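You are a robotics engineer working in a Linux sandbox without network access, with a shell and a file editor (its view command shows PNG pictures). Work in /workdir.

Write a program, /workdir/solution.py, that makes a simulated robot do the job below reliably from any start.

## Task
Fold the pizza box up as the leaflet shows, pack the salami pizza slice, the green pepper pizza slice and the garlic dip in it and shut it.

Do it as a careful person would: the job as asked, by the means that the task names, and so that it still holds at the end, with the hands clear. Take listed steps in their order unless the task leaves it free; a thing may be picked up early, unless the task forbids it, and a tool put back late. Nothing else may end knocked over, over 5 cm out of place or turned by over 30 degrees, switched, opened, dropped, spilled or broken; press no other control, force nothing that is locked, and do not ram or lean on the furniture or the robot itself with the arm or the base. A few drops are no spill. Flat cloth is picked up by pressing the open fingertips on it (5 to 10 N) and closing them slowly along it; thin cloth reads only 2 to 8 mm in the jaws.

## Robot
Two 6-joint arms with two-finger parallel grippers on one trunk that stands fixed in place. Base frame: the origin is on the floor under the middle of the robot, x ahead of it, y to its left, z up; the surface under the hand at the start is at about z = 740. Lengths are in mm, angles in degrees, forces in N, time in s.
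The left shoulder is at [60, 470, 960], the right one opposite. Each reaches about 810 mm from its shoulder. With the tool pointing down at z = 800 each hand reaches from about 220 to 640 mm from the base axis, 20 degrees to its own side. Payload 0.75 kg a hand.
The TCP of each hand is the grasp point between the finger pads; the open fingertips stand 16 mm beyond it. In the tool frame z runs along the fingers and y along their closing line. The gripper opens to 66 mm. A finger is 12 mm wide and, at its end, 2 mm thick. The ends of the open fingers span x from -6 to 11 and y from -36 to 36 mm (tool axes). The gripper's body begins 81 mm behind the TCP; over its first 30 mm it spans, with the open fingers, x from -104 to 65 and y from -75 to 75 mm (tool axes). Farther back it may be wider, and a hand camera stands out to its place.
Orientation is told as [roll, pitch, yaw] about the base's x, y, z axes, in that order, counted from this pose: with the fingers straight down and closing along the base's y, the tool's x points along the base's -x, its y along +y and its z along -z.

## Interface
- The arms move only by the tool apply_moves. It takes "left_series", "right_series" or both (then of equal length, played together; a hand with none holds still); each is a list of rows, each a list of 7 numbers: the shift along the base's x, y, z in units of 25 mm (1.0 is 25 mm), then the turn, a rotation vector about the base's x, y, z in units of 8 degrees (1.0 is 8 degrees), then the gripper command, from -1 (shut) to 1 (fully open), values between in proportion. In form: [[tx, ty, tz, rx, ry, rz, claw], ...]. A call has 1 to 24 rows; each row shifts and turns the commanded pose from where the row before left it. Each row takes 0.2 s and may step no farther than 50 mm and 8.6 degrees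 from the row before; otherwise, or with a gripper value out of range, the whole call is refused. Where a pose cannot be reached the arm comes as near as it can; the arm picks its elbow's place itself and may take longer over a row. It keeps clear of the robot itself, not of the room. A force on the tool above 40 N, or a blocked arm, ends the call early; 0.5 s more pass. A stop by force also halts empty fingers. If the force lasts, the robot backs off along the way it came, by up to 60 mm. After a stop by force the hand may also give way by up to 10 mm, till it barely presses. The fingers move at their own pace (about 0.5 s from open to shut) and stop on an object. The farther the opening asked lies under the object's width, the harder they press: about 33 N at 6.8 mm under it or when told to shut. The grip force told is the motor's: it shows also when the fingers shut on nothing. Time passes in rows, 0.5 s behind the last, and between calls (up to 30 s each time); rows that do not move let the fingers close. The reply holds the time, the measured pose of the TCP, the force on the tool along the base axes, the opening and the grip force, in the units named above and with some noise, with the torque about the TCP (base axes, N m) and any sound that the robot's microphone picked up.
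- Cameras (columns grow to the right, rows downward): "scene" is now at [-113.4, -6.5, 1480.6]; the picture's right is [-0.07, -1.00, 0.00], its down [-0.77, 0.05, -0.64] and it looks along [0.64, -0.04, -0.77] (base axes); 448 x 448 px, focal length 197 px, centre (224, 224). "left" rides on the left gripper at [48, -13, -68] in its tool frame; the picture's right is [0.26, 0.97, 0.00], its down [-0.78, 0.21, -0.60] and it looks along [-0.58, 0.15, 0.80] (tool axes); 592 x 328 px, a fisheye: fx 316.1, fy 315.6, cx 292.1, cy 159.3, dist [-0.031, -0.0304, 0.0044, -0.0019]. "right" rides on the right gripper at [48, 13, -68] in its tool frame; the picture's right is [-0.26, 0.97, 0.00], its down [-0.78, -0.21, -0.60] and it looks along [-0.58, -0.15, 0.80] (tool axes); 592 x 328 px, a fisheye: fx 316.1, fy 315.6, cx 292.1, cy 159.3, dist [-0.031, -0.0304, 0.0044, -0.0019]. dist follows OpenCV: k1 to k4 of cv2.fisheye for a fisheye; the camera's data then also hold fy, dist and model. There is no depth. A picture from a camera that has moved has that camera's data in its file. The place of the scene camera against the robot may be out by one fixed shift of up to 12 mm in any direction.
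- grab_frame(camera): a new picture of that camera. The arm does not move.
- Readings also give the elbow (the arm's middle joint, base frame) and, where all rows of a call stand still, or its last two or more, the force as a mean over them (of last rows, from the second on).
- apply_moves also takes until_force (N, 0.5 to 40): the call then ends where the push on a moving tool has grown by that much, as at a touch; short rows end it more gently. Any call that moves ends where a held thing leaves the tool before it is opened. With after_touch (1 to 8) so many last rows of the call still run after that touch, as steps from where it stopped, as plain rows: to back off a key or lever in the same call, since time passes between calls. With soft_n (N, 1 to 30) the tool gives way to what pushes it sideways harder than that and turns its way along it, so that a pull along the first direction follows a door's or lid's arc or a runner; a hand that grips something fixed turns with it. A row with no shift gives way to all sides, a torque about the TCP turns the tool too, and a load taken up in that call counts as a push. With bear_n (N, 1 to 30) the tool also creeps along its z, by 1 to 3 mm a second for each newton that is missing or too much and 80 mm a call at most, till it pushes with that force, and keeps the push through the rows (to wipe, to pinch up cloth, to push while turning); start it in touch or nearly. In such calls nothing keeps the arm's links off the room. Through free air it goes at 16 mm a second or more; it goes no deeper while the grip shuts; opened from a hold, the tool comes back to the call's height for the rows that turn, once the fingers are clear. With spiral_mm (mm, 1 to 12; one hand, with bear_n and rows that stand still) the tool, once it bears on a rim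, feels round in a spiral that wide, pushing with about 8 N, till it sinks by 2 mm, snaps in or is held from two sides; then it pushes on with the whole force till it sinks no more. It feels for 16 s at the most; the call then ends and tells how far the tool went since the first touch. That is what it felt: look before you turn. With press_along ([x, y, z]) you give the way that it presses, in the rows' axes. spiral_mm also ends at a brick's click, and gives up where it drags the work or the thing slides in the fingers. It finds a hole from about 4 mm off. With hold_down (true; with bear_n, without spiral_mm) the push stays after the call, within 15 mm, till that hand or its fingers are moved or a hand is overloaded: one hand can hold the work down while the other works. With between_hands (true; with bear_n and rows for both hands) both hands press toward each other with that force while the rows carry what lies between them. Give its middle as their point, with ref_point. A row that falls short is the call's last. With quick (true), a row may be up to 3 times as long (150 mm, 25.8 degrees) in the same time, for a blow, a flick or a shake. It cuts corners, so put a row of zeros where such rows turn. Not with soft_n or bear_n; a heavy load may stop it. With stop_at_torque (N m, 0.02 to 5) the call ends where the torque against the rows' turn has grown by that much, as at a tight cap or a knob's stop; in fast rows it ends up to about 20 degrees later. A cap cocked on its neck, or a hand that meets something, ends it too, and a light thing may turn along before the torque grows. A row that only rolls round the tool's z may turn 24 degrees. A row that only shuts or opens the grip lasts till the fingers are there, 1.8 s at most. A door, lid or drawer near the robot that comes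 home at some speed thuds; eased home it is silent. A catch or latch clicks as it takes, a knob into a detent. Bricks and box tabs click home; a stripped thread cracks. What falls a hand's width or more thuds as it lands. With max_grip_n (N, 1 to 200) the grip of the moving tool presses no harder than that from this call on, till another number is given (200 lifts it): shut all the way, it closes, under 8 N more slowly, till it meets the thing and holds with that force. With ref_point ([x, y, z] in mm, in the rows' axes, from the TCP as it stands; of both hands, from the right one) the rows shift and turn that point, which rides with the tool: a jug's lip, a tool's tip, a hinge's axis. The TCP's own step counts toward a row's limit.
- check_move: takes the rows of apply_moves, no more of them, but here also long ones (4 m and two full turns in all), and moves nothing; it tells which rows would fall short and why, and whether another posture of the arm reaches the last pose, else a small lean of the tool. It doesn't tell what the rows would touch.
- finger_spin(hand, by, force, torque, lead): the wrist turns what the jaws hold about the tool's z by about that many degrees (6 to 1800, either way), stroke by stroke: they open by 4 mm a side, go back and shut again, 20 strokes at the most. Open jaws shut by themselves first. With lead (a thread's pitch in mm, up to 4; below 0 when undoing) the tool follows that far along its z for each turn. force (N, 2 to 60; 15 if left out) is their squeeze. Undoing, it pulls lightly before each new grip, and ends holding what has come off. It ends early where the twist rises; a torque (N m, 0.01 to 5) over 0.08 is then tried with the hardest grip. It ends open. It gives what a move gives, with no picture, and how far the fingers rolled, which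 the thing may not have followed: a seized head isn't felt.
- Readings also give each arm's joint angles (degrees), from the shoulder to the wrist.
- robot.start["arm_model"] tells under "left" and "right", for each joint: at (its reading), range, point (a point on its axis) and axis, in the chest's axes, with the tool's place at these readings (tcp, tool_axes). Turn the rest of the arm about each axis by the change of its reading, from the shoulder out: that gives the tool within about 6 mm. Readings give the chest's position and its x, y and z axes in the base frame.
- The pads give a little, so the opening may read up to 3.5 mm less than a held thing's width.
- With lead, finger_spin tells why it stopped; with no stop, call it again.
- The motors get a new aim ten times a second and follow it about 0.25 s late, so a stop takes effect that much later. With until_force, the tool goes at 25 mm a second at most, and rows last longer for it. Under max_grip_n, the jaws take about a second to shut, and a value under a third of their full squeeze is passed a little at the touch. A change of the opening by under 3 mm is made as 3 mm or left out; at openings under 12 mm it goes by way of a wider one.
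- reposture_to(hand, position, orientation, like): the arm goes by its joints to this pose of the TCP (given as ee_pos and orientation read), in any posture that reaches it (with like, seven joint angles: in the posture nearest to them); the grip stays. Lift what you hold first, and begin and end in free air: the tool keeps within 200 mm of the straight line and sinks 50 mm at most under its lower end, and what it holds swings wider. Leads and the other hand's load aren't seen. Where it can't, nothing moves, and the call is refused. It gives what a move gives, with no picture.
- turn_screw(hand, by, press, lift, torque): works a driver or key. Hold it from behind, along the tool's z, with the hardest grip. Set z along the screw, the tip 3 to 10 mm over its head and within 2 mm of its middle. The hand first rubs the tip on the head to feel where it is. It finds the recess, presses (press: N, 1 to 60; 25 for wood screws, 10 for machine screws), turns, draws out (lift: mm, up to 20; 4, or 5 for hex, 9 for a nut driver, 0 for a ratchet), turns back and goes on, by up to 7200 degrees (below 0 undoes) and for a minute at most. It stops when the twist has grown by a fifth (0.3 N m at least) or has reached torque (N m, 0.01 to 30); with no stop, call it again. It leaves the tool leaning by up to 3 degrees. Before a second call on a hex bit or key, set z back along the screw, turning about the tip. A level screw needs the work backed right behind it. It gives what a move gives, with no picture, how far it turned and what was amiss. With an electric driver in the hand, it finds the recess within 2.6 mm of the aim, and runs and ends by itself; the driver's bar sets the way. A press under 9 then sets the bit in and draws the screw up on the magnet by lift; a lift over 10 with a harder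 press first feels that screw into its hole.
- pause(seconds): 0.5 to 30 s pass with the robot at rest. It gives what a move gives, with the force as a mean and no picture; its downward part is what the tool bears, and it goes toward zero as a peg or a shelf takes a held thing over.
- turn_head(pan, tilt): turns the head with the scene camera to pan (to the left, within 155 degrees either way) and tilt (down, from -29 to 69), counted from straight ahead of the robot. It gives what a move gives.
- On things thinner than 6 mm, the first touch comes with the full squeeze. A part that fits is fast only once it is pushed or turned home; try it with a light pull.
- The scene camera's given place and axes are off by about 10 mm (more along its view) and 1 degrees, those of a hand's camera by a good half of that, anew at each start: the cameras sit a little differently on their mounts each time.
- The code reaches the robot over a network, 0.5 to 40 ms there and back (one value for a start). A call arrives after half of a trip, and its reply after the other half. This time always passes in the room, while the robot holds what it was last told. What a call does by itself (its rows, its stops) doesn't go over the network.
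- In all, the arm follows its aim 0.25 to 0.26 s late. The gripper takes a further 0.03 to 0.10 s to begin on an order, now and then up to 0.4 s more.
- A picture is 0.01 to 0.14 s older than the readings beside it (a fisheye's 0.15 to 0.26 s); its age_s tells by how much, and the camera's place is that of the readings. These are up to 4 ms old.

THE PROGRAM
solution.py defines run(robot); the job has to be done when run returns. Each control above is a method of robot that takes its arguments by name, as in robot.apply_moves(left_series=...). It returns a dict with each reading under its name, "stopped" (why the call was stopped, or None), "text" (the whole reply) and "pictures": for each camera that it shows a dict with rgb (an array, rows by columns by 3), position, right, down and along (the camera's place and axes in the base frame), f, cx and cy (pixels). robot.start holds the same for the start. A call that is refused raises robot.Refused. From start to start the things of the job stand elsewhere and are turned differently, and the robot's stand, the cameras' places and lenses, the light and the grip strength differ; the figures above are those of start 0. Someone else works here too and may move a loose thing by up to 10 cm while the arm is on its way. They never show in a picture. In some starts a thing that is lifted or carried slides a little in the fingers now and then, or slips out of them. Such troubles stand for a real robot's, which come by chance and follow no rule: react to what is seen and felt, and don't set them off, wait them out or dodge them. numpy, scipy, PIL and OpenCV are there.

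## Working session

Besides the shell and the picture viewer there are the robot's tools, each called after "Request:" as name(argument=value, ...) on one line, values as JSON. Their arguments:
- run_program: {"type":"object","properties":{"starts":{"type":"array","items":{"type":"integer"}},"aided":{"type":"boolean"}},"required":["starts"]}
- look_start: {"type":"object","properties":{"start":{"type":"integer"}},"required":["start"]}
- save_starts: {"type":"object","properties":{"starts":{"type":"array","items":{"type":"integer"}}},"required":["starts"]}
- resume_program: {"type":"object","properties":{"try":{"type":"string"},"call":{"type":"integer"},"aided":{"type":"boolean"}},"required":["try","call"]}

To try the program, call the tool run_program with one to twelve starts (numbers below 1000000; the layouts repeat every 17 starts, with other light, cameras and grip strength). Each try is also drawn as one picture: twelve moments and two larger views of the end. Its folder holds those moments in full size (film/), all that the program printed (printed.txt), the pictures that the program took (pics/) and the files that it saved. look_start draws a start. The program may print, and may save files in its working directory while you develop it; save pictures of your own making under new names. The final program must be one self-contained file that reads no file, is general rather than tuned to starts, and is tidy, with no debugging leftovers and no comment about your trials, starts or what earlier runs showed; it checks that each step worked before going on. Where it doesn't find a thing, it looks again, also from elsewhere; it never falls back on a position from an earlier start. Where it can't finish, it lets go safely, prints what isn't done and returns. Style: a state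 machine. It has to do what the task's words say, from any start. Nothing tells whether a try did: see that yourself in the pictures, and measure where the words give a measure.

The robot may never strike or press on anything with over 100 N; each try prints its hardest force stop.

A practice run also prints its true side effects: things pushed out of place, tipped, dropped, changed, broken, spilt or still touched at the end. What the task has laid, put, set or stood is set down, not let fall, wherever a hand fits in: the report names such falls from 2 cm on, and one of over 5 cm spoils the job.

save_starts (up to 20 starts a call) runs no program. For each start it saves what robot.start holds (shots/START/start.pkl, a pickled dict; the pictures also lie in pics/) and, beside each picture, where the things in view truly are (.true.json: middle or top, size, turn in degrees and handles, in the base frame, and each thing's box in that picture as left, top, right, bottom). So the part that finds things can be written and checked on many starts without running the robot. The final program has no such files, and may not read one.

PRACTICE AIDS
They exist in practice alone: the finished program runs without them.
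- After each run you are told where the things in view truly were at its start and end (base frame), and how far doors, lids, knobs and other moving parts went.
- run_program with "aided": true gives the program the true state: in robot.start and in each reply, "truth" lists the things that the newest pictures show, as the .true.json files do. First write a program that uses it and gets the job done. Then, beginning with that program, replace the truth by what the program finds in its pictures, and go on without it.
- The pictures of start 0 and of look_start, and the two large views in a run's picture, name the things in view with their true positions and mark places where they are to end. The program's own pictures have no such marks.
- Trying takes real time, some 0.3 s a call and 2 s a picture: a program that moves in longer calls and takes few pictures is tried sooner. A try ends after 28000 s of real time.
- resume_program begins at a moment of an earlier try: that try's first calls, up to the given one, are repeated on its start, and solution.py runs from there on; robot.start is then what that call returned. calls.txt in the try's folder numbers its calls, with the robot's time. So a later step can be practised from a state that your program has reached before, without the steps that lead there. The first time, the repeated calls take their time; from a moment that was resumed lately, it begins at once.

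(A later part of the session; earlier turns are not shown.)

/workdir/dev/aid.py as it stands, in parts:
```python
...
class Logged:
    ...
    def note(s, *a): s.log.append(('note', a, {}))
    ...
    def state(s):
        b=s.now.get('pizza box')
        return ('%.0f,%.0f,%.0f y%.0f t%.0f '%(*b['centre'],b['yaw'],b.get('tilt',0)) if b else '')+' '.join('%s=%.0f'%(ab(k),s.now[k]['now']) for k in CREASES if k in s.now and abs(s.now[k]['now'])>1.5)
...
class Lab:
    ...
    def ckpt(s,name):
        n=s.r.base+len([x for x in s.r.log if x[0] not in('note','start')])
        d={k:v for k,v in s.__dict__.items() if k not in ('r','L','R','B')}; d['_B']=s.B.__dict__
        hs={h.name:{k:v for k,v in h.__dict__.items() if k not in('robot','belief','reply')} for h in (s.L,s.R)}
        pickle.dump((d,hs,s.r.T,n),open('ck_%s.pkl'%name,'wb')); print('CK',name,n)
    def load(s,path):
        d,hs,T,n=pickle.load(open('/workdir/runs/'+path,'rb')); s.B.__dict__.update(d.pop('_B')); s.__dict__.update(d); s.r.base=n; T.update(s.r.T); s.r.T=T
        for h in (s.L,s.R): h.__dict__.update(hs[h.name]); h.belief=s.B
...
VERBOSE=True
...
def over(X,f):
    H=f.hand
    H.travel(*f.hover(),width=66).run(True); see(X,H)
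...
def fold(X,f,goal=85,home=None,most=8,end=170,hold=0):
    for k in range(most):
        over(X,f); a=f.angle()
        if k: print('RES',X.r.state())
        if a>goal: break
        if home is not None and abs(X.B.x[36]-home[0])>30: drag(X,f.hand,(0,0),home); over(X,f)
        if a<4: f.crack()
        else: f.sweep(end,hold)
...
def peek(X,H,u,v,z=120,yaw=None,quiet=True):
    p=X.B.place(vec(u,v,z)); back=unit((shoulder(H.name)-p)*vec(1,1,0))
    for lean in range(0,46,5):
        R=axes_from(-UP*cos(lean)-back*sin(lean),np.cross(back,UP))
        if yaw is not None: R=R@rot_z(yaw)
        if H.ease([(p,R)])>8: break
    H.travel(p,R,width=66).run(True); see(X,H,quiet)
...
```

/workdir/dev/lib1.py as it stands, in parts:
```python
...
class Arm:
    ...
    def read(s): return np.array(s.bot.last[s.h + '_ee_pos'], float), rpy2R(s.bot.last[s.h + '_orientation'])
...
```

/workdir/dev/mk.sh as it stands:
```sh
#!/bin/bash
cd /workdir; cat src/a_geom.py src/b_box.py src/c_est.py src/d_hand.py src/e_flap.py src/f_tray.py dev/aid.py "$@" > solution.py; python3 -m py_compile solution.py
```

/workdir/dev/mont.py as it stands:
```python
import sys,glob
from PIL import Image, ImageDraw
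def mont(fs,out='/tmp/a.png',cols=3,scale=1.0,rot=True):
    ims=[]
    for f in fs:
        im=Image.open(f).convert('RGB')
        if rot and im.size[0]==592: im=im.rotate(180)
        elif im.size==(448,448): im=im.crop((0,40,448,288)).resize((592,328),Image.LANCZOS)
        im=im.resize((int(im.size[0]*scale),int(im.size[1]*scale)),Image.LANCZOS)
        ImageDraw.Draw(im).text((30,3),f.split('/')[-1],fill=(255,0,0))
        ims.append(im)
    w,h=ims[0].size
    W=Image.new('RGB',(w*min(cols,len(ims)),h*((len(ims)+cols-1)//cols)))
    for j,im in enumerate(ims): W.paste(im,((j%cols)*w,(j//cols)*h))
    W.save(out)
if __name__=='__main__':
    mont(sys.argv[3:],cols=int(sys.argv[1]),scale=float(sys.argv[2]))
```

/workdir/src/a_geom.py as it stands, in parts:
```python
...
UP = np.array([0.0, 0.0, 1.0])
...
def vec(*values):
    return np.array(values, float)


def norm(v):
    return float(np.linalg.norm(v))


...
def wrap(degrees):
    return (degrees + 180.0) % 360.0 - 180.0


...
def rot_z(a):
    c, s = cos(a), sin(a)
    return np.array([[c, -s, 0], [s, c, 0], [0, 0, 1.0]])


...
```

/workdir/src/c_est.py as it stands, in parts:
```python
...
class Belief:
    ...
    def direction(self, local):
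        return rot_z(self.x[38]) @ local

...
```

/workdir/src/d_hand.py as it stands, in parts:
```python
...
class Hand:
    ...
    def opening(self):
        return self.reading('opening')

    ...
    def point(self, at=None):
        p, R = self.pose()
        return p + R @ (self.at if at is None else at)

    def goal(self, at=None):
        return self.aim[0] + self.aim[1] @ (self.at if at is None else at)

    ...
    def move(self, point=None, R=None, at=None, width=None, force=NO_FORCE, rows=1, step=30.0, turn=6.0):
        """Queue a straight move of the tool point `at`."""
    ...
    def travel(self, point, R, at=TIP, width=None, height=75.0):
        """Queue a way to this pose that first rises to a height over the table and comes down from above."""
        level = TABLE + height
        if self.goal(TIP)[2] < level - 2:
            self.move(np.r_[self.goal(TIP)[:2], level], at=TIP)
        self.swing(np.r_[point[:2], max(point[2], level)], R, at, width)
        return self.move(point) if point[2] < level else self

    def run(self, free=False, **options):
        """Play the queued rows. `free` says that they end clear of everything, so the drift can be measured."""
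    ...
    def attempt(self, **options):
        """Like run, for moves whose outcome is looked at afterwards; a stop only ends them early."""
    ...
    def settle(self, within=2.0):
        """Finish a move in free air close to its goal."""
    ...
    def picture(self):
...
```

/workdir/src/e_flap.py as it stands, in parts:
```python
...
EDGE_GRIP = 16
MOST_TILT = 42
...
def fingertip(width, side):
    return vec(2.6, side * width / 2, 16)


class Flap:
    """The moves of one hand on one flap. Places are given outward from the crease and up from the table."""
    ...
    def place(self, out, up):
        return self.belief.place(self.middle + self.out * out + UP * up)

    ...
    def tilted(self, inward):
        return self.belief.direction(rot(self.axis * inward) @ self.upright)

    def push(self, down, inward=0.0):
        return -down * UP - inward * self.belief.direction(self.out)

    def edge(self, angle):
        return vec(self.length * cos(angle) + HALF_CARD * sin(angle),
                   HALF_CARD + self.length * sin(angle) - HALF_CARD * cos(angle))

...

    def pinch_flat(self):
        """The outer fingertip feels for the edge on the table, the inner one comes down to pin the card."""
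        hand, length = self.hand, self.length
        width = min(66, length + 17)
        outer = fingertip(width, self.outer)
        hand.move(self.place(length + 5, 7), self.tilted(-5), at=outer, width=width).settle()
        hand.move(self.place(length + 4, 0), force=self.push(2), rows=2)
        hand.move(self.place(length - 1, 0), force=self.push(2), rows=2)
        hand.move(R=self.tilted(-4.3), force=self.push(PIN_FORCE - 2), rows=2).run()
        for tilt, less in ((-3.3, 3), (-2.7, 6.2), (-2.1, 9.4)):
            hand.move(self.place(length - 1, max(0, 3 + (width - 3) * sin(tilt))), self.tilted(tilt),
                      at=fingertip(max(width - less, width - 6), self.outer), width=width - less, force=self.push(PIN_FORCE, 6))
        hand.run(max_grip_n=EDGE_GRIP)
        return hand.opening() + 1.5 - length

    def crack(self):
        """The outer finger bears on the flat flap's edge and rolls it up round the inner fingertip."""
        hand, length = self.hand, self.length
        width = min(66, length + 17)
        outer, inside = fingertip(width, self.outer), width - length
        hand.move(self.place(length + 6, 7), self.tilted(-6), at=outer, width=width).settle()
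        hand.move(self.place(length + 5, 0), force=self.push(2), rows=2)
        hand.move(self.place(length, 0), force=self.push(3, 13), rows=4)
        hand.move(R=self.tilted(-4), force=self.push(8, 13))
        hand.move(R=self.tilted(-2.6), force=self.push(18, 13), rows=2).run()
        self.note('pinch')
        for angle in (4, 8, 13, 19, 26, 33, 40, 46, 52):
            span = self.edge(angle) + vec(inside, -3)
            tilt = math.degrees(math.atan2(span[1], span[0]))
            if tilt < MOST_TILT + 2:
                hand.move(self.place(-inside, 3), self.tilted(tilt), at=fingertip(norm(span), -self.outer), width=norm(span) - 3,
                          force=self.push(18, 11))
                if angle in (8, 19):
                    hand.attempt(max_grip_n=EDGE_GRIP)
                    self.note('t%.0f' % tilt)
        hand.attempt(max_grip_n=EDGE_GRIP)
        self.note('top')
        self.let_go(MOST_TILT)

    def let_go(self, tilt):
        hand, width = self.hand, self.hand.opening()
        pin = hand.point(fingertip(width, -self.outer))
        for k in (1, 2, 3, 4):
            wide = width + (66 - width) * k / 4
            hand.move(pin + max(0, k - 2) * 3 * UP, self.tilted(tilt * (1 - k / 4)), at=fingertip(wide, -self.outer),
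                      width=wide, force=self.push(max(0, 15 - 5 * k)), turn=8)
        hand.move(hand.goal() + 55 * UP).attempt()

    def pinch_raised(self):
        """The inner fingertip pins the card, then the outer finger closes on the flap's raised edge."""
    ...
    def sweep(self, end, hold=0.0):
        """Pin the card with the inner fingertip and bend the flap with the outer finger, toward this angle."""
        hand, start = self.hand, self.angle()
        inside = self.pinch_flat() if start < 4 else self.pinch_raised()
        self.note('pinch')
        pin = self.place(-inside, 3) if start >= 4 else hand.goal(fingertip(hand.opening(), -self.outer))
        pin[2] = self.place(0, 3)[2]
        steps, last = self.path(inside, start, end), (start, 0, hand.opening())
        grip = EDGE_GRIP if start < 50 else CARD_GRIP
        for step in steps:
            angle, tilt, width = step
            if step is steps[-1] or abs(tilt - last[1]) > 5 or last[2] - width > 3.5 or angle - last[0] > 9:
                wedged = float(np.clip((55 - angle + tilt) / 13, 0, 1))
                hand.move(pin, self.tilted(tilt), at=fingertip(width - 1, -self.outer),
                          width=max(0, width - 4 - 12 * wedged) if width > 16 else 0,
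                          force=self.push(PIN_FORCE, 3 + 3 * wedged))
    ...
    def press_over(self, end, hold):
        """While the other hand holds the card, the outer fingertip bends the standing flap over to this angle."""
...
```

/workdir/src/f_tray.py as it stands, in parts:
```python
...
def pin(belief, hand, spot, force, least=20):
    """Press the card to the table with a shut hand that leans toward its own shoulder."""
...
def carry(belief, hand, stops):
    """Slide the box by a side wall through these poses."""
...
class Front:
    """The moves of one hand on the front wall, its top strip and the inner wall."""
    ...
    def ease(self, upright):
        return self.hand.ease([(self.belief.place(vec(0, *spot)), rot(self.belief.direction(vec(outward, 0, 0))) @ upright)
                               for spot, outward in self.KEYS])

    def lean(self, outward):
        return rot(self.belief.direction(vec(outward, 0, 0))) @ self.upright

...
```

Request:
resume_program(try="046_start15", call=342, aided=true)

```text
start 15: the program ran to its end; ended at 659 s after 12 calls; force stops 0; side effects: pz box is still touched; picture: runs/047_start15/film.png
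truly, at the start (base frame, mm): pizza box middle [409.0, -217.0, 741.0], turned -8.0 degrees; salami pizza slice middle [542.0, 241.0, 761.0], turned -90.0 degrees; pizza box inside top [409.0, -216.0, 743.0], turned -8.0 degrees; green pepper pizza slice middle [455.0, 239.0, 761.0], turned 90.0 degrees; garlic dip middle [360.0, 240.0, 764.0], turned -90.0 degrees; pizza serving board middle [450.0, 240.0, 746.0], turned -90.0 degrees; pizza box left back ear middle [316.0, -86.0, 741.0], turned to 0.0 degrees (shut 90.0, open 0.0); pizza box lid flap middle [458.0, 113.0, 741.0], turned to 0.0 degrees (shut 90.0, open 0.0); pizza box left lid wing middle [343.0, 26.0, 741.0], turned to 0.0 degrees (shut 90.0, open 0.0); pizza box left side middle [299.0, -201.0, 741.0], turned to 0.0 degrees (shut 90.0, open 0.0); pizza box back wall middle [426.0, -102.0, 741.0], turned to -0.0 degrees (shut 90.0, open 0.0); pizza box lid middle [442.0, 8.0, 741.0], turned to 0.0 degrees (shut 90.0, open 0.0); pizza box right lid wing middle [543.0, -4.0, 741.0], turned to 0.0 degrees (shut 90.0, open 0.0); pizza box left front ear middle [282.0, -317.0, 741.0], turned to -0.0 degrees (shut 90.0, open 0.0); pizza box right back ear middle [536.0, -119.0, 741.0], turned to 0.0 degrees (shut 90.0, open 0.0); pizza box front wall middle [392.0, -332.0, 741.0], turned to -0.0 degrees (shut 90.0, open 0.0)
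truly, at the end (base frame, mm): pizza box middle [366.0, -100.0, 741.0], turned 173.0 degrees; salami pizza slice middle [542.0, 241.0, 761.0], turned -90.0 degrees; green pepper pizza slice middle [455.0, 239.0, 761.0], turned 90.0 degrees; garlic dip middle [360.0, 240.0, 764.0], turned -90.0 degrees; pizza box back wall middle [351.0, -215.0, 741.0], turned to 0.0 degrees (shut 90.0, open 0.0); pizza box right back ear middle [295.0, -185.0, 766.0], turned to 79.9 degrees (shut 90.0, open 0.0); pizza box left back ear middle [413.0, -200.0, 766.0], turned to 80.3 degrees (shut 90.0, open 0.0); pizza box right side middle [280.0, -89.0, 766.0], turned to 90.9 degrees (shut 90.0, open 0.0); pizza box left side middle [451.0, -111.0, 766.0], turned to 90.3 degrees (shut 90.0, open 0.0); pizza box wall top middle [377.0, -12.0, 791.0], turned to 76.0 degrees (shut 90.0, open 0.0); pizza box inner wall middle [377.0, -16.0, 768.0], turned to 102.9 degrees (shut 90.0, open 0.0); pizza box front wall middle [377.0, -9.0, 766.0], turned to 89.6 degrees (shut 90.0, open 0.0); pizza box right front ear middle [321.0, -5.0, 766.0], turned to 89.6 degrees (shut 90.0, open 0.0); pizza box lid middle [337.0, -325.0, 742.0], turned to -0.0 degrees (shut 90.0, open 0.0); pizza box right lid wing middle [236.0, -316.0, 742.0], turned to 0.2 degrees (shut 90.0, open 0.0); pizza box left lid wing middle [437.0, -342.0, 742.0], turned to 0.1 degrees (shut 90.0, open 0.0)
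truly, parts that move: pizza box left back ear turns from 90 (shut) to 0 (open) degrees: 0 at the start, 0 to 80.4 on the way, 80.3 at the end; pizza box lid flap turns from 90 (shut) to 0 (open) degrees: 0 at the start, 0 to 0 on the way, 0 at the end; pizza box left lid wing turns from 90 (shut) to 0 (open) degrees: 0 at the start, 0 to 0.1 on the way, 0.1 at the end; pizza box left side turns from 90 (shut) to 0 (open) degrees: 0 at the start, 0 to 90.6 on the way, 90.3 at the end; pizza box back wall turns from 90 (shut) to 0 (open) degrees: -0 at the start, -0.5 to 0.9 on the way, 0 at the end; pizza box lid turns from 90 (shut) to 0 (open) degrees: 0 at the start, -0.1 to 0.3 on the way, -0 at the end; pizza box right lid wing turns from 90 (shut) to 0 (open) degrees: 0 at the start, 0 to 0.2 on the way, 0.2 at the end; pizza box left front ear turns from 90 (shut) to 0 (open) degrees: -0 at the start, -0 to 93.9 on the way, 89.6 at the end
2.3947501326751706 [ 27.4  -3.2 -96.1]
up p4,-59,43 F5,-5,7 w44/0 365,-99,741 y173 t0 fr=91 to=97 in=13 si+=91 fe+=95 be+=80 si-=90 fe-=94 be-=80
down p1,-68,21 F4,-9,5 w28/1 365,-99,741 y173 t0 fr=90 to=98 in=53 si+=92 fe+=92 be+=80 si-=91 fe-=92 be-=80
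CK p 345
in68 p1,-73,22 F-3,4,3 w19/24 365,-99,741 y173 t0 fr=91 to=82 in=80 si+=92 fe+=93 be+=80 si-=90 fe-=92 be-=80
in82 p-0,-78,23 F-1,1,4 w12/14 366,-99,741 y173 t0 fr=90 to=69 in=104 si+=92 fe+=91 be+=80 si-=90 fe-=91 be-=80
in94 p-1,-82,24 F-0,-0,5 w8/21 366,-100,741 y173 t0 fr=90 to=68 in=112 si+=91 fe+=90 be+=80 si-=90 fe-=90 be-=80
in104 p-1,-84,24 F-3,1,3 w9/33 366,-100,741 y173 t0 fr=90 to=68 in=112 si+=91 fe+=90 be+=80 si-=90 fe-=90 be-=80
in90 p-1,-84,23 F6,-11,10 w8/33 366,-100,741 y173 t0 fr=90 to=76 in=105 si+=91 fe+=90 be+=80 si-=90 fe-=90 be-=80
366,-100,741 y173 t0 fr=90 to=76 in=103 si+=91 fe+=90 be+=80 si-=90 fe-=90 be-=80
CK o 354
```

```bash
cd /workdir; python3 - <<'E'
import pickle
L=pickle.load(open('runs/047_start15/log.pkl','rb'))
for n,kw,r in L[-6:-3]:
    if 'text' in r: print(n,[k for k in r if not k.startswith(('left','right'))]); print(r['text'][-300:])
E
cat > dev/e39.py <<'E'
def main(X):
    X.load('047_start15/ck_o.pkl'); A=X.R; B=X.B; L=X.L
    F=Front(B,L); p=B.place(vec(0,-86,53))
    R=F.lean(10)
    R=max((R@rot_z(90),R@rot_z(-90)),key=lambda R:L.ease([(p,R)]))
    L.travel(p+10*UP,R,width=30,height=110).settle(); L.note('above')
    for f in (5,12,18,24,30):
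        L.move(p,force=-f*UP,rows=2).move(force=L.force).attempt(); L.note('f%d'%f)
    L.move(p+60*UP,rows=3).run(); L.picture(); L.note('off'); X.ckpt('q')
    for w in (0,):
        L.move(p+60*UP,F.lean(0),width=40).run(); L.picture()
E
dev/mk.sh dev/e39.py && echo ok
```

```text
apply_moves ['stopped', 'text', 'clock', 'chest position', 'chest axes', 'head pan, tilt', 'stops so far', 'truth', 'pictures']
8.8, 1.1, 26.5, -5.1]
right_elbow: [202.2, -318.0, 1185.1]
left joints allow a turn about the tool's z of: [60.0, -110.0]
chest position: [-0.4, 0.3, 960.2]
chest axes: [[1.0, 0.0, 0.0004], [0.0, 1.0, -0.0003], [-0.0004, 0.0003, 1.0]]
head pan, tilt: [-4.8, 45.4]
stops so far: 2, the hardest at 42 N
apply_moves ['stopped', 'text', 'clock', 'chest position', 'chest axes', 'head pan, tilt', 'stops so far', 'truth', 'pictures']
.8, 1.1, 26.5, -5.1]
right_elbow: [202.2, -318.0, 1185.1]
left joints allow a turn about the tool's z of: [230.0, -110.0]
chest position: [-0.3, 0.1, 960.2]
chest axes: [[1.0, 0.0, 0.0003], [0.0, 1.0, -0.0001], [-0.0003, 0.0001, 1.0]]
head pan, tilt: [-4.8, 45.4]
stops so far: 2, the hardest at 42 N
apply_moves ['stopped', 'text', 'clock', 'chest position', 'chest axes', 'head pan, tilt', 'stops so far', 'truth', 'pictures']
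.8, 1.1, 26.5, -5.1]
right_elbow: [202.2, -318.0, 1185.1]
left joints allow a turn about the tool's z of: [170.0, -170.0]
chest position: [-0.3, 0.1, 960.2]
chest axes: [[1.0, 0.0, 0.0003], [0.0, 1.0, -0.0001], [-0.0003, 0.0001, 1.0]]
head pan, tilt: [-4.8, 45.4]
stops so far: 2, the hardest at 42 N
ok
```

Request:
resume_program(try="047_start15", call=354, aided=true)

```text
start 15: the program ran to its end; ended at 674 s after 13 calls; force stops 0; side effects: pz box is still touched; picture: runs/048_start15/film.png
truly, at the start (base frame, mm): pizza box middle [409.0, -217.0, 741.0], turned -8.0 degrees; salami pizza slice middle [542.0, 241.0, 761.0], turned -90.0 degrees; pizza box inside top [409.0, -216.0, 743.0], turned -8.0 degrees; green pepper pizza slice middle [455.0, 239.0, 761.0], turned 90.0 degrees; garlic dip middle [360.0, 240.0, 764.0], turned -90.0 degrees; pizza serving board middle [450.0, 240.0, 746.0], turned -90.0 degrees; pizza box left back ear middle [316.0, -86.0, 741.0], turned to 0.0 degrees (shut 90.0, open 0.0); pizza box lid flap middle [458.0, 113.0, 741.0], turned to 0.0 degrees (shut 90.0, open 0.0); pizza box left lid wing middle [343.0, 26.0, 741.0], turned to 0.0 degrees (shut 90.0, open 0.0); pizza box left side middle [299.0, -201.0, 741.0], turned to 0.0 degrees (shut 90.0, open 0.0); pizza box back wall middle [426.0, -102.0, 741.0], turned to -0.0 degrees (shut 90.0, open 0.0); pizza box lid middle [442.0, 8.0, 741.0], turned to 0.0 degrees (shut 90.0, open 0.0); pizza box right lid wing middle [543.0, -4.0, 741.0], turned to 0.0 degrees (shut 90.0, open 0.0); pizza box left front ear middle [282.0, -317.0, 741.0], turned to -0.0 degrees (shut 90.0, open 0.0); pizza box right back ear middle [536.0,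 -119.0, 741.0], turned to 0.0 degrees (shut 90.0, open 0.0); pizza box front wall middle [392.0, -332.0, 741.0], turned to -0.0 degrees (shut 90.0, open 0.0)
truly, at the end (base frame, mm): pizza box middle [366.0, -100.0, 741.0], turned 173.0 degrees; salami pizza slice middle [542.0, 241.0, 761.0], turned -90.0 degrees; pizza box inside top [366.0, -102.0, 743.0], turned 173.0 degrees; green pepper pizza slice middle [455.0, 239.0, 761.0], turned 90.0 degrees; garlic dip middle [360.0, 240.0, 764.0], turned -90.0 degrees; pizza box wall top middle [377.0, -12.0, 791.0], turned to 80.9 degrees (shut 90.0, open 0.0); pizza box back wall middle [351.0, -215.0, 741.0], turned to 0.0 degrees (shut 90.0, open 0.0); pizza box right back ear middle [295.0, -185.0, 767.0], turned to 79.9 degrees (shut 90.0, open 0.0); pizza box left back ear middle [413.0, -200.0, 766.0], turned to 80.3 degrees (shut 90.0, open 0.0); pizza box right side middle [279.0, -89.0, 766.0], turned to 88.8 degrees (shut 90.0, open 0.0); pizza box left side middle [452.0, -111.0, 766.0], turned to 89.1 degrees (shut 90.0, open 0.0); pizza box inner wall middle [377.0, -16.0, 767.0], turned to 98.1 degrees (shut 90.0, open 0.0); pizza box front wall middle [377.0, -9.0, 766.0], turned to 89.5 degrees (shut 90.0, open 0.0); pizza box right front ear middle [320.0, -5.0, 767.0], turned to 89.6 degrees (shut 90.0, open 0.0); pizza box lid middle [337.0, -326.0, 741.0], turned to -0.0 degrees (shut 90.0, open 0.0); pizza box right lid wing middle [236.0, -316.0, 742.0], turned to 0.2 degrees (shut 90.0, open 0.0)
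truly, parts that move: pizza box left back ear turns from 90 (shut) to 0 (open) degrees: 0 at the start, 0 to 80.3 on the way, 80.3 at the end; pizza box lid flap turns from 90 (shut) to 0 (open) degrees: 0 at the start, 0 to 0 on the way, 0 at the end; pizza box left lid wing turns from 90 (shut) to 0 (open) degrees: 0 at the start, 0 to 0.1 on the way, 0.1 at the end; pizza box left side turns from 90 (shut) to 0 (open) degrees: 0 at the start, 0 to 90.6 on the way, 89.1 at the end; pizza box back wall turns from 90 (shut) to 0 (open) degrees: -0 at the start, -0 to -0 on the way, 0 at the end; pizza box lid turns from 90 (shut) to 0 (open) degrees: 0 at the start, 0 to 0 on the way, -0 at the end; pizza box right lid wing turns from 90 (shut) to 0 (open) degrees: 0 at the start, 0 to 0.2 on the way, 0.2 at the end; pizza box left front ear turns from 90 (shut) to 0 (open) degrees: -0 at the start, -0 to 93.9 on the way, 89.6 at the end
above p0,-85,62 F-1,2,2 w30/0 366,-100,741 y173 t0 fr=90 to=76 in=103 si+=91 fe+=90 be+=80 si-=90 be-=80
SOUND [1.0, 0.0, 0.0005], [0.0, 1.0, -0.0003], [-0.0005, 0.0003, 1.0]]
head pan, tilt: [-4.8, 45.4]
heard: click, click
stops so far: 2, the hardest at 42 N
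f5 p0,-85,58 F2,-2,16 w30/0 366,-100,741 y173 t0 fr=91 to=81 in=98 si+=89 fe+=91 be+=80 si-=89 be-=80
f12 p0,-85,58 F0,-1,20 w29/0 366,-100,741 y173 t0 fr=90 to=81 in=98 si+=89 fe+=91 be+=80 si-=89 be-=80
f18 p0,-85,58 F3,-5,24 w29/0 366,-100,741 y173 t0 fr=90 to=81 in=98 si+=89 fe+=91 be+=80 si-=89 be-=80
f24 p0,-85,58 F0,-2,28 w29/0 366,-100,741 y173 t0 fr=90 to=81 in=98 si+=89 fe+=91 be+=80 si-=89 be-=80
f30 p1,-85,58 F1,-1,32 w29/0 366,-100,741 y173 t0 fr=90 to=81 in=98 si+=89 fe+=91 be+=80 si-=89 be-=80
off p2,-86,110 F0,-0,-3 w30/0 366,-100,741 y173 t0 fr=90 to=81 in=98 si+=89 fe+=90 be+=80 si-=89 be-=80
CK q 364
```

```bash
cd /workdir; ls runs/048_start15/pics runs/048_start15/film; python3 dev/mont.py 2 1.3 $(ls runs/048_start15/pics/*left.png | tail -2) $(ls runs/048_start15/film/* | tail -2)
```

```text
runs/048_start15/film:
00_640s.png
01_640s.png
02_640s.png
03_674s.png
04_674s.png
05_674s.png
06_674s.png
07_674s.png
08_674s.png
09_674s.png
10_674s.png
11_674s.png

runs/048_start15/pics:
408_left.json
408_left.png
418_left.json
418_left.png
422_left.json
422_left.png
```

View /tmp/a.png

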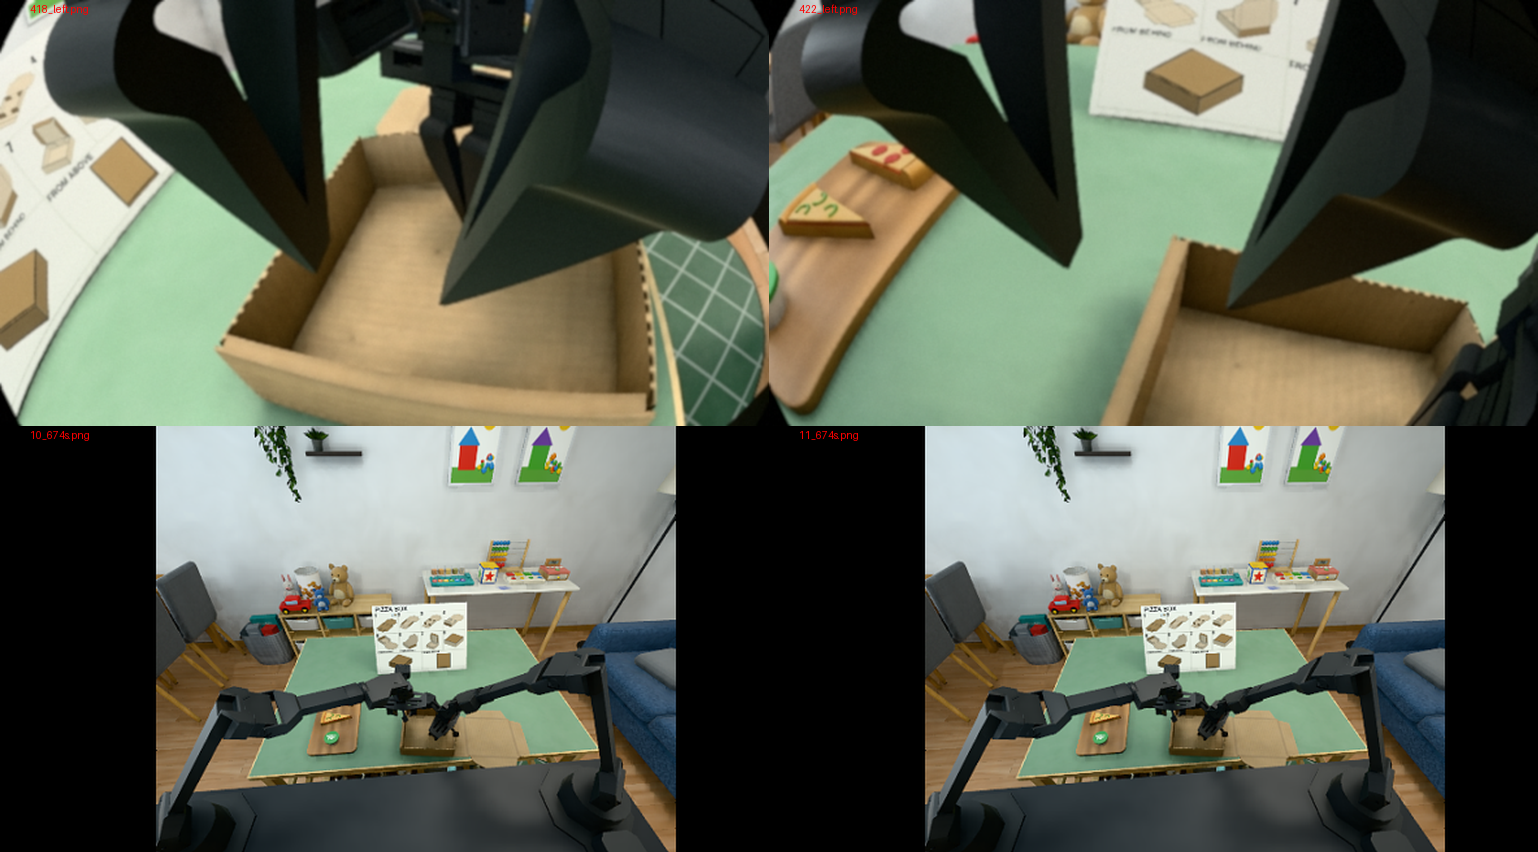

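```bash
cd /workdir; for f in $(grep -l press_over dev/e*.py | tail -2); do echo "# $f"; cat $f; done; grep -v "^CK" runs/032_start15/printed.txt | cut -c1-900 | head -30
```

```text
# dev/e26.py
def main(X):
    X.load('027_start15/ck_c.pkl'); A=X.R; B=X.B
    print(X.r.state(),B.x[36:40])
    pin(B,X.L,(0,225),22); X.L.note('pin')
    for name in ('side+','side-'):
        f=Flap(B,A,name,20)
        for end in (150,158,165):
            over(X,f); print('RES',X.r.state())
            if f.angle()>86: break
            f.press_over(end,20)
    over(X,f); print('RES',X.r.state()); X.ckpt('d')
455,-259,742 y-7 t0 si+=77 si-=72 [ 458.3 -257.9   -5.9  739.9]
pin p-0,225,4 F2,-1,24 w0/26 456,-260,742 y-7 t0 si+=77 si-=72
RES 456,-260,742 y-7 t0 si+=77 si-=72
over i-96,29 o-30,25 F20,11 w66/0 a141 | more i-94,30 o-28,27 F-0,0 w66/0 a137 | more i-95,31 o-29,27 F-2,2 w66/0 a137 | more i-94,32 o-28,28 F-0,1 w66/0 a135 | held i-94,32 o-28,28 F-0,0 w66/0 a135 | RES 454,-260,742 y-7 t0 si+=82 si-=72
over i-95,27 o-29,23 F25,7 w66/0 a142 | more i-93,27 o-27,24 F1,4 w66/0 a138 | more i-92,28 o-26,25 F2,-2 w66/0 a136 | more i-93,27 o-27,24 F2,0 w66/0 a139 | held i-93,27 o-27,24 F3,1 w66/0 a138 | RES 454,-260,742 y-7 t0 si+=83 si-=72
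over i-96,27 o-30,23 F29,5 w66/0 a143 | more i-94,27 o-28,24 F3,-2 w66/0 a141 | more i-94,27 o-28,23 F2,-2 w66/0 a141 | more i-94,26 o-28,23 F3,-2 w66/0 a141 | held i-93,27 o-27,23 F3,-0 w66/0 a140 | RES 454,-260,742 y-7 t0 si+=85 be+=-3 si-=72
over i-97,31 o-31,26 F22,14 w66/0 a141 | more i-97,30 o-31,26 F2,1 w66/0 a142 | more i-97,30 o-31,26 F1,3 w66/0 a142 | more i-98,30 o-32,26 F3,4 w66/0 a142 | held i-98,30 o-32,26 F2,4 w66/0 a142 | RES 455,-260,742 y-7 t0 si+=85 be+=-3 si-=84
over i-97,30 o-31,26 F31,19 w66/0 a143 | more i-98,29 o-32,25 F7,10 w66/0 a144 | more i-98,28 o-32,25 F6,10 w66/0 a145 | more i-99,28 o-33,24 F6,7 w66/0 a146 | held i-99,28 o-33,24 F4,5 w66/0 a146 | RES 455,-260,742 y-7 t0 si+=85 be+=-3 si-=87 fe-=-11 be-=-11
RES 455,-260,742 y-7 t0 si+=85 be+=-3 si-=87 fe-=-11 be-=-11
```

```bash
cd /workdir; cat > dev/e40.py <<'E'
def main(X):
    global VERBOSE
    X.load('048_start15/ck_q.pkl'); A=X.R; B=X.B; L=X.L
    L.move(L.goal()+40*UP+vec(0,90,0)).run(True)
    A.move(A.goal()+80*UP).run(True)
    carry(B,A,[vec(430,-70,180+B.x[38]-wrap(B.x[38]))])
    peek(X,A,0,230); peek(X,L,0,-120); pin(B,L,(0,20),22); L.note('pin'); X.ckpt('r')
    for name in ('wing+','wing-'):
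        f=Flap(B,A,name,0)
        fold(X,f,goal=55,most=5,end=140); over(X,f); print('RES',X.r.state())
        X.ckpt('s'+name)
        f.press_over(150,25); over(X,f); print('RES',X.r.state())
    X.ckpt('t')
    f=Flap(B,A,'flap',0); fold(X,f,goal=15,most=2,end=100); over(X,f); print('RES',X.r.state()); X.ckpt('u')
E
dev/mk.sh dev/e40.py && echo ok
```

```text
ok
```

Request:
resume_program(try="048_start15", call=364, aided=true)

```text
start 15: the program ran to its end; ended at 893 s after 137 calls; force stops 0; side effects: pz box is still touched; picture: runs/049_start15/film.png
truly, at the start (base frame, mm): pizza box middle [409.0, -217.0, 741.0], turned -8.0 degrees; salami pizza slice middle [542.0, 241.0, 761.0], turned -90.0 degrees; pizza box inside top [409.0, -216.0, 743.0], turned -8.0 degrees; green pepper pizza slice middle [455.0, 239.0, 761.0], turned 90.0 degrees; garlic dip middle [360.0, 240.0, 764.0], turned -90.0 degrees; pizza serving board middle [450.0, 240.0, 746.0], turned -90.0 degrees; pizza box left back ear middle [316.0, -86.0, 741.0], turned to 0.0 degrees (shut 90.0, open 0.0); pizza box lid flap middle [458.0, 113.0, 741.0], turned to 0.0 degrees (shut 90.0, open 0.0); pizza box left lid wing middle [343.0, 26.0, 741.0], turned to 0.0 degrees (shut 90.0, open 0.0); pizza box left side middle [299.0, -201.0, 741.0], turned to 0.0 degrees (shut 90.0, open 0.0); pizza box back wall middle [426.0, -102.0, 741.0], turned to -0.0 degrees (shut 90.0, open 0.0); pizza box lid middle [442.0, 8.0, 741.0], turned to 0.0 degrees (shut 90.0, open 0.0); pizza box right lid wing middle [543.0, -4.0, 741.0], turned to 0.0 degrees (shut 90.0, open 0.0); pizza box left front ear middle [282.0, -317.0, 741.0], turned to -0.0 degrees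 (shut 90.0, open 0.0); pizza box right back ear middle [536.0, -119.0, 741.0], turned to 0.0 degrees (shut 90.0, open 0.0); pizza box front wall middle [392.0, -332.0, 741.0], turned to -0.0 degrees (shut 90.0, open 0.0)
truly, at the end (base frame, mm): pizza box middle [429.0, -71.0, 741.0], turned -179.0 degrees; salami pizza slice middle [542.0, 241.0, 761.0], turned -90.0 degrees; green pepper pizza slice middle [455.0, 239.0, 761.0], turned 90.0 degrees; garlic dip middle [360.0, 240.0, 764.0], turned -90.0 degrees; pizza box right side middle [343.0, -73.0, 766.0], turned to 90.4 degrees (shut 90.0, open 0.0); pizza box lid flap middle [437.0, -403.0, 749.0], turned to 21.5 degrees (shut 90.0, open 0.0); pizza box back wall middle [432.0, -187.0, 741.0], turned to 0.0 degrees (shut 90.0, open 0.0); pizza box left side middle [516.0, -68.0, 766.0], turned to 89.1 degrees (shut 90.0, open 0.0); pizza box left back ear middle [491.0, -162.0, 766.0], turned to 80.1 degrees (shut 90.0, open 0.0); pizza box inner wall middle [427.0, 14.0, 767.0], turned to 98.1 degrees (shut 90.0, open 0.0); pizza box front wall middle [427.0, 21.0, 766.0], turned to 89.5 degrees (shut 90.0, open 0.0); pizza box wall top middle [427.0, 18.0, 791.0], turned to 81.0 degrees (shut 90.0, open 0.0); pizza box lid middle [435.0, -298.0, 742.0], turned to -0.0 degrees (shut 90.0, open 0.0); pizza box left lid wing middle [512.0, -299.0, 760.0], turned to 103.6 degrees (shut 90.0, open 0.0); pizza box right lid wing middle [334.0, -304.0, 742.0], turned to 0.2 degrees (shut 90.0, open 0.0); pizza serving board middle [450.0, 240.0, 746.0], turned -90.0 degrees
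truly, parts that move: pizza box left back ear turns from 90 (shut) to 0 (open) degrees: 0 at the start, 0 to 80.3 on the way, 80.1 at the end; pizza box lid flap turns from 90 (shut) to 0 (open) degrees: 0 at the start, 0 to 52 on the way, 21.5 at the end; pizza box left lid wing turns from 90 (shut) to 0 (open) degrees: 0 at the start, 0 to 172 on the way, 103.6 at the end; pizza box left side turns from 90 (shut) to 0 (open) degrees: 0 at the start, 0 to 90.3 on the way, 89.1 at the end; pizza box back wall turns from 90 (shut) to 0 (open) degrees: -0 at the start, -0.3 to 0.1 on the way, 0 at the end; pizza box lid turns from 90 (shut) to 0 (open) degrees: 0 at the start, -0.1 to 0.2 on the way, -0 at the end; pizza box right lid wing turns from 90 (shut) to 0 (open) degrees: 0 at the start, -0.1 to 4.3 on the way, 0.2 at the end; pizza box left front ear turns from 90 (shut) to 0 (open) degrees: -0 at the start, -0 to 89.6 on the way, 89.6 at the end
pin p-2,22,7 F2,-4,24 w0/26 429,-77,741 y179 t0 fr=90 to=81 in=98 si+=91 fe+=90 be+=80 si-=89 be-=80
CK r 380
pinch i-28,6 o30,2 F15,10 w58/2 a-0 | t3 i-25,2 o29,3 F4,5 w54/0 a0 | t10 i-25,2 o28,10 F5,6 w53/0 a0 | top i-25,3 o16,29 F10,8 w49/0 a0 | RES 431,-77,741 y-179 t0 fr=90 to=81 in=98 si+=91 be+=80 si-=89 be-=80
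pinch i-33,7 o24,2 F11,5 w57/0 a-0 | t3 i-26,2 o28,3 F3,4 w54/0 a0 | t10 i-26,2 o28,11 F4,4 w54/0 a0 | top i-26,3 o16,30 F10,7 w50/0 a0 | RES 433,-76,741 y-177 t0 fr=90 to=81 in=98 si+=91 be+=80 si-=89 be-=80
pinch i-28,4 o29,-1 F10,9 w57/2 a-0 | t3 i-26,2 o29,3 F7,4 w56/4 a4 | t10 i-26,2 o26,10 F6,3 w52/0 a1 | top i-26,3 o14,28 F12,6 w48/0 a1 | RES 435,-75,741 y-175 t0 fr=90 to=81 in=98 si+=91 be+=80 si-=89 be-=80
pinch i-25,3 o32,-1 F12,8 w58/2 a-0 | t3 i-22,2 o32,3 F8,4 w54/0 a1 | t10 i-22,2 o30,11 F11,7 w53/0 a1 | top i-22,3 o19,29 F12,8 w48/0 a1 | RES 436,-74,741 y-174 t0 fr=90 to=81 in=98 si+=91 be+=80 si-=89 be-=80
pinch i-27,3 o30,-1 F9,7 w57/1 a-0 | t3 i-24,2 o30,3 F6,3 w54/0 a0 | t10 i-24,2 o29,10 F9,5 w54/0 a0 | top i-25,3 o17,29 F15,7 w49/0 a0 | RES 438,-73,741 y-172 t0 fr=90 to=81 in=98 si+=90 be+=80 si-=89 be-=80
CK swing+ 431
over i-95,19 o-29,14 F2,5 w66/0 a0 | held i-95,19 o-29,13 F2,4 w66/0 a0 | RES 439,-73,741 y-172 t0 fr=90 to=81 in=98 si+=90 be+=80 si-=89 be-=80
pinch i-22,1 o36,-2 F13,18 w58/4 a0 | t3 i-22,0 o36,2 F15,11 w58/12 a7 | t10 i-22,1 o34,10 F16,10 w57/10 a18 | top i-20,1 o20,27 F16,5 w48/0 a11 | RES 437,-73,741 y-172 t0 fr=90 to=81 in=98 si+=90 si-=89 fe-=90 be-=80 wi-=11
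pinch i-24,-0 o39,-1 F24,10 w63/15 a12 | top77/42/49 i-24,1 o4,26 F19,8 w37/14 a54 | RES 432,-71,741 y-177 t0 fr=90 to=81 in=98 si+=90 si-=89 be-=80 wi-=25
pinch i-27,0 o34,-1 F23,7 w62/16 a26 | top132/42/19 i-26,1 o-15,10 F20,7 w14/0 a126 | RES 430,-71,741 y-178 t0 fr=90 to=81 in=98 si+=90 si-=89 be-=80 wi-=65
RES 430,-71,741 y-178 t0 fr=90 to=81 in=98 si+=90 si-=89 fe-=90 be-=80 wi-=65
CK swing- 476
over i-102,12 o-36,6 F11,7 w66/0 a172 | held i-102,12 o-36,6 F11,5 w66/0 a172 | RES 429,-71,741 y-179 t0 fr=90 to=81 in=98 si+=90 si-=89 fe-=90 be-=80 wi-=104
CK t 485
pinch i-19,2 o40,-1 F22,13 w58/5 a1 | t3 i-17,2 o39,5 F5,11 w56/7 a8 | t10 i-17,2 o38,12 F20,12 w56/5 a19 | top i-17,3 o25,31 F21,12 w50/5 a52 | RES 429,-71,741 y-179 t0 fr=90 to=81 in=98 fl=22 si+=90 si-=89 be-=80 wi-=104
RES 429,-71,741 y-179 t0 fr=90 to=81 in=98 fl=22 si+=90 si-=89 be-=80 wi-=104
CK u 501
```

```bash
cd /workdir; python3 - <<'E'
s=open('src/e_flap.py').read()
a=s.index('    def pinch_flat'); b=s.index('    def let_go')
s=s[:a]+'''    def crack(self):
        """The outer finger bears on the flat flap's edge and rolls it up round the inner fingertip."""
        hand, length, width = self.hand, self.length, 65
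        outer, inside = fingertip(width, self.outer), width - length
        hand.move(self.place(length + 6, 7), self.tilted(-6), at=outer, width=width).settle()
        hand.move(self.place(length + 5, 0), force=self.push(2), rows=2)
        hand.move(self.place(length, 0), force=self.push(3, 11), rows=4).run()
        self.note('edge')
        slid = (hand.point() - hand.goal()) @ self.belief.direction(self.out)
        self.middle = self.middle + slid * self.out
        hand.move(self.place(length, 0), self.tilted(-4), force=self.push(10, 8))
        hand.move(R=self.tilted(-2.6), force=self.push(22, 7), rows=2).run()
        self.note('pinch')
        for angle in (4, 8, 13, 19, 26, 33, 40, 46, 52, 58, 64, 70):
            span = self.edge(angle) + vec(inside, -3)
            tilt = math.degrees(math.atan2(span[1], span[0]))
            if tilt < MOST_TILT + 2:
                hand.move(self.place(-inside, 3), self.tilted(tilt), at=fingertip(norm(span), -self.outer), width=norm(span) - 3.5,
                          force=self.push(22, 6))
                if angle in (8, 19):
                    hand.attempt(max_grip_n=EDGE_GRIP)
                    self.note('t%.0f' % tilt)
        hand.attempt(max_grip_n=EDGE_GRIP)
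        self.note('top')
        self.middle = self.middle - slid * self.out
        self.let_go(MOST_TILT)

'''+s[b:]
s=s.replace("inside = self.pinch_flat() if start < 4 else self.pinch_raised()","inside = self.pinch_raised()")
s=s.replace("""        pin = self.place(-inside, 3) if start >= 4 else hand.goal(fingertip(hand.opening(), -self.outer))
        pin[2] = self.place(0, 3)[2]
""","        pin = self.place(-inside, 3)\n")
open('src/e_flap.py','w').write(s)
E
cat > dev/e41.py <<'E'
def main(X):
    X.load('049_start15/ck_r.pkl'); A=X.R; B=X.B; L=X.L
    for name in ('wing+','wing-'):
        f=Flap(B,A,name,0)
        fold(X,f,goal=50,most=4,end=140)
        if f.angle()<40: over(X,f)
        if f.angle()<40: continue
        f.press_over(145,6); over(X,f); print('RES',X.r.state())
    X.ckpt('t')
    f=Flap(B,A,'flap',0); fold(X,f,goal=15,most=3,end=100); X.ckpt('u')
    fold(X,f,goal=50,most=3,end=140); X.ckpt('v')
    f.press_over(150,20); over(X,f); print('RES',X.r.state()); X.ckpt('w')
E
dev/mk.sh dev/e41.py && echo ok
```

```text
ok
```

Request:
resume_program(try="049_start15", call=380, aided=true)

```text
start 15: the program ran to its end; ended at 869 s after 117 calls; force stops 0; side effects: pz box is still touched; picture: runs/050_start15/film.png
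truly, at the start (base frame, mm): pizza box middle [409.0, -217.0, 741.0], turned -8.0 degrees; salami pizza slice middle [542.0, 241.0, 761.0], turned -90.0 degrees; pizza box inside top [409.0, -216.0, 743.0], turned -8.0 degrees; green pepper pizza slice middle [455.0, 239.0, 761.0], turned 90.0 degrees; garlic dip middle [360.0, 240.0, 764.0], turned -90.0 degrees; pizza serving board middle [450.0, 240.0, 746.0], turned -90.0 degrees; pizza box left back ear middle [316.0, -86.0, 741.0], turned to 0.0 degrees (shut 90.0, open 0.0); pizza box lid flap middle [458.0, 113.0, 741.0], turned to 0.0 degrees (shut 90.0, open 0.0); pizza box left lid wing middle [343.0, 26.0, 741.0], turned to 0.0 degrees (shut 90.0, open 0.0); pizza box left side middle [299.0, -201.0, 741.0], turned to 0.0 degrees (shut 90.0, open 0.0); pizza box back wall middle [426.0, -102.0, 741.0], turned to -0.0 degrees (shut 90.0, open 0.0); pizza box lid middle [442.0, 8.0, 741.0], turned to 0.0 degrees (shut 90.0, open 0.0); pizza box right lid wing middle [543.0, -4.0, 741.0], turned to 0.0 degrees (shut 90.0, open 0.0); pizza box left front ear middle [282.0, -317.0, 741.0], turned to -0.0 degrees (shut 90.0, open 0.0); pizza box right back ear middle [536.0, -119.0, 741.0], turned to 0.0 degrees (shut 90.0, open 0.0); pizza box front wall middle [392.0, -332.0, 741.0], turned to -0.0 degrees (shut 90.0, open 0.0)
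truly, at the end (base frame, mm): pizza box middle [422.0, -61.0, 741.0], turned 173.0 degrees; salami pizza slice middle [542.0, 241.0, 761.0], turned -90.0 degrees; pizza box inside top [422.0, -63.0, 743.0], turned 173.0 degrees; garlic dip middle [360.0, 240.0, 764.0], turned -90.0 degrees; pizza box lid flap middle [384.0, -371.0, 762.0], turned to 93.8 degrees (shut 90.0, open 0.0); pizza box left back ear middle [470.0, -161.0, 766.0], turned to 80.1 degrees (shut 90.0, open 0.0); pizza box back wall middle [408.0, -176.0, 741.0], turned to 0.0 degrees (shut 90.0, open 0.0); pizza box left side middle [508.0, -72.0, 766.0], turned to 89.1 degrees (shut 90.0, open 0.0); pizza box right side middle [337.0, -50.0, 766.0], turned to 90.5 degrees (shut 90.0, open 0.0); pizza box inner wall middle [433.0, 23.0, 767.0], turned to 98.1 degrees (shut 90.0, open 0.0); pizza box front wall middle [434.0, 30.0, 766.0], turned to 89.5 degrees (shut 90.0, open 0.0); pizza box wall top middle [433.0, 27.0, 791.0], turned to 81.0 degrees (shut 90.0, open 0.0); pizza box right front ear middle [377.0, 34.0, 766.0], turned to 89.6 degrees (shut 90.0, open 0.0); pizza box lid middle [394.0, -286.0, 741.0], turned to -0.0 degrees (shut 90.0, open 0.0); pizza box left lid wing middle [472.0, -299.0, 760.0], turned to 99.9 degrees (shut 90.0, open 0.0); pizza box right lid wing middle [311.0, -279.0, 761.0], turned to 86.2 degrees (shut 90.0, open 0.0)
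truly, parts that move: pizza box left back ear turns from 90 (shut) to 0 (open) degrees: 0 at the start, 0 to 80.3 on the way, 80.1 at the end; pizza box lid flap turns from 90 (shut) to 0 (open) degrees: 0 at the start, 0 to 156.5 on the way, 93.8 at the end; pizza box left lid wing turns from 90 (shut) to 0 (open) degrees: 0 at the start, 0 to 169.4 on the way, 99.9 at the end; pizza box left side turns from 90 (shut) to 0 (open) degrees: 0 at the start, 0 to 89.1 on the way, 89.1 at the end; pizza box back wall turns from 90 (shut) to 0 (open) degrees: -0 at the start, -0.3 to 0.1 on the way, 0 at the end; pizza box lid turns from 90 (shut) to 0 (open) degrees: 0 at the start, -0.1 to 0.2 on the way, -0 at the end; pizza box right lid wing turns from 90 (shut) to 0 (open) degrees: 0 at the start, 0 to 146.7 on the way, 86.2 at the end; pizza box left front ear turns from 90 (shut) to 0 (open) degrees: -0 at the start, -0 to 89.6 on the way, 89.6 at the end
edge i-34,9 o32,1 F2,10 w66/0 a-0 | pinch i-26,2 o40,-1 F16,9 w66/0 a-0 | t2 i-24,2 o39,5 F19,9 w64/5 a8 | t9 i-25,2 o37,12 F18,9 w63/8 a18 | top i-21,3 o16,37 F18,14 w50/2 a65 | RES 431,-76,741 y-179 t0 fr=90 to=81 in=98 si+=91 fe+=90 be+=80 wi+=29 si-=89 be-=80
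pinch i-28,2 o32,1 F25,8 w60/10 a30 | top131/42/21 i-26,4 o-14,14 F23,10 w16/0 a136 | RES 431,-76,741 y-179 t0 fr=90 to=81 in=98 si+=91 fe+=90 be+=80 wi+=73 si-=89 be-=80
over i-90,23 o-25,19 F6,7 w66/0 a146 | held i-91,23 o-25,19 F4,7 w66/0 a147 | RES 431,-76,741 y-179 t0 fr=90 to=81 in=98 si+=91 fe+=90 be+=80 wi+=86 si-=89 be-=80
edge i-29,6 o37,-2 F-0,13 w66/0 a-0 | pinch i-27,1 o39,-2 F24,11 w66/0 a0 | t2 i-27,1 o38,3 F11,13 w65/12 a8 | t9 i-27,1 o37,11 F12,11 w65/10 a19 | top i-27,2 o9,33 F21,4 w48/0 a3 | RES 430,-76,741 y-180 t0 fr=90 to=81 in=98 si+=91 fe+=90 si-=89 be-=80 wi-=3
edge i-31,6 o34,-2 F1,12 w65/3 a3 | pinch i-25,1 o40,-2 F23,16 w65/3 a3 | t2 i-26,1 o39,4 F11,14 w65/8 a12 | t9 i-26,1 o37,11 F11,14 w64/9 a22 | top i-24,2 o8,29 F18,7 w42/5 a52 | RES 424,-73,741 y176 t0 fr=90 to=81 in=98 si+=91 fe+=90 si-=89 be-=80 wi-=29
pinch i-28,1 o33,-0 F19,8 w61/13 a30 | top132/42/20 i-28,2 o-17,11 F17,10 w14/0 a122 | RES 421,-72,741 y173 t0 fr=90 to=81 in=98 si+=91 fe+=90 si-=89 be-=80 wi-=64
over i-104,16 o-38,9 F4,4 w66/1 a168 | held i-105,16 o-39,8 F5,3 w66/1 a169 | RES 421,-72,741 y173 t0 fr=90 to=81 in=98 si+=91 fe+=90 si-=89 fe-=90 be-=80 wi-=100
CK t 460
edge i-26,7 o39,-0 F7,12 w66/1 a0 | pinch i-25,3 o41,-0 F19,5 w66/2 a0 | t2 i-25,2 o40,5 F20,6 w65/12 a8 | t9 i-25,2 o39,12 F20,7 w65/9 a19 | stopped: stopped in row 8 (right hand): the held thing left the tool;
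top i-14,4 o22,37 F5,-2 w49/0 a30 | RES 421,-71,741 y173 t0 fr=90 to=81 in=98 fl=30 si+=91 fe+=90 si-=89 be-=80 wi-=100
CK u 475
pinch i-26,2 o34,1 F26,7 w59/7 a30 | top131/42/21 i-24,3 o-13,13 F22,7 w15/0 a141 | RES 421,-70,741 y173 t0 fr=90 to=81 in=98 fl=74 si+=90 fe+=90 si-=89 be-=80 wi-=100
CK v 487
over i-100,19 o-34,14 F4,3 w66/0 a156 | held i-100,18 o-35,13 F5,2 w66/0 a156 | RES 422,-61,741 y173 t0 fr=90 to=81 in=98 fl=94 si+=90 fe+=90 si-=89 be-=80 wi-=100
CK w 497
```

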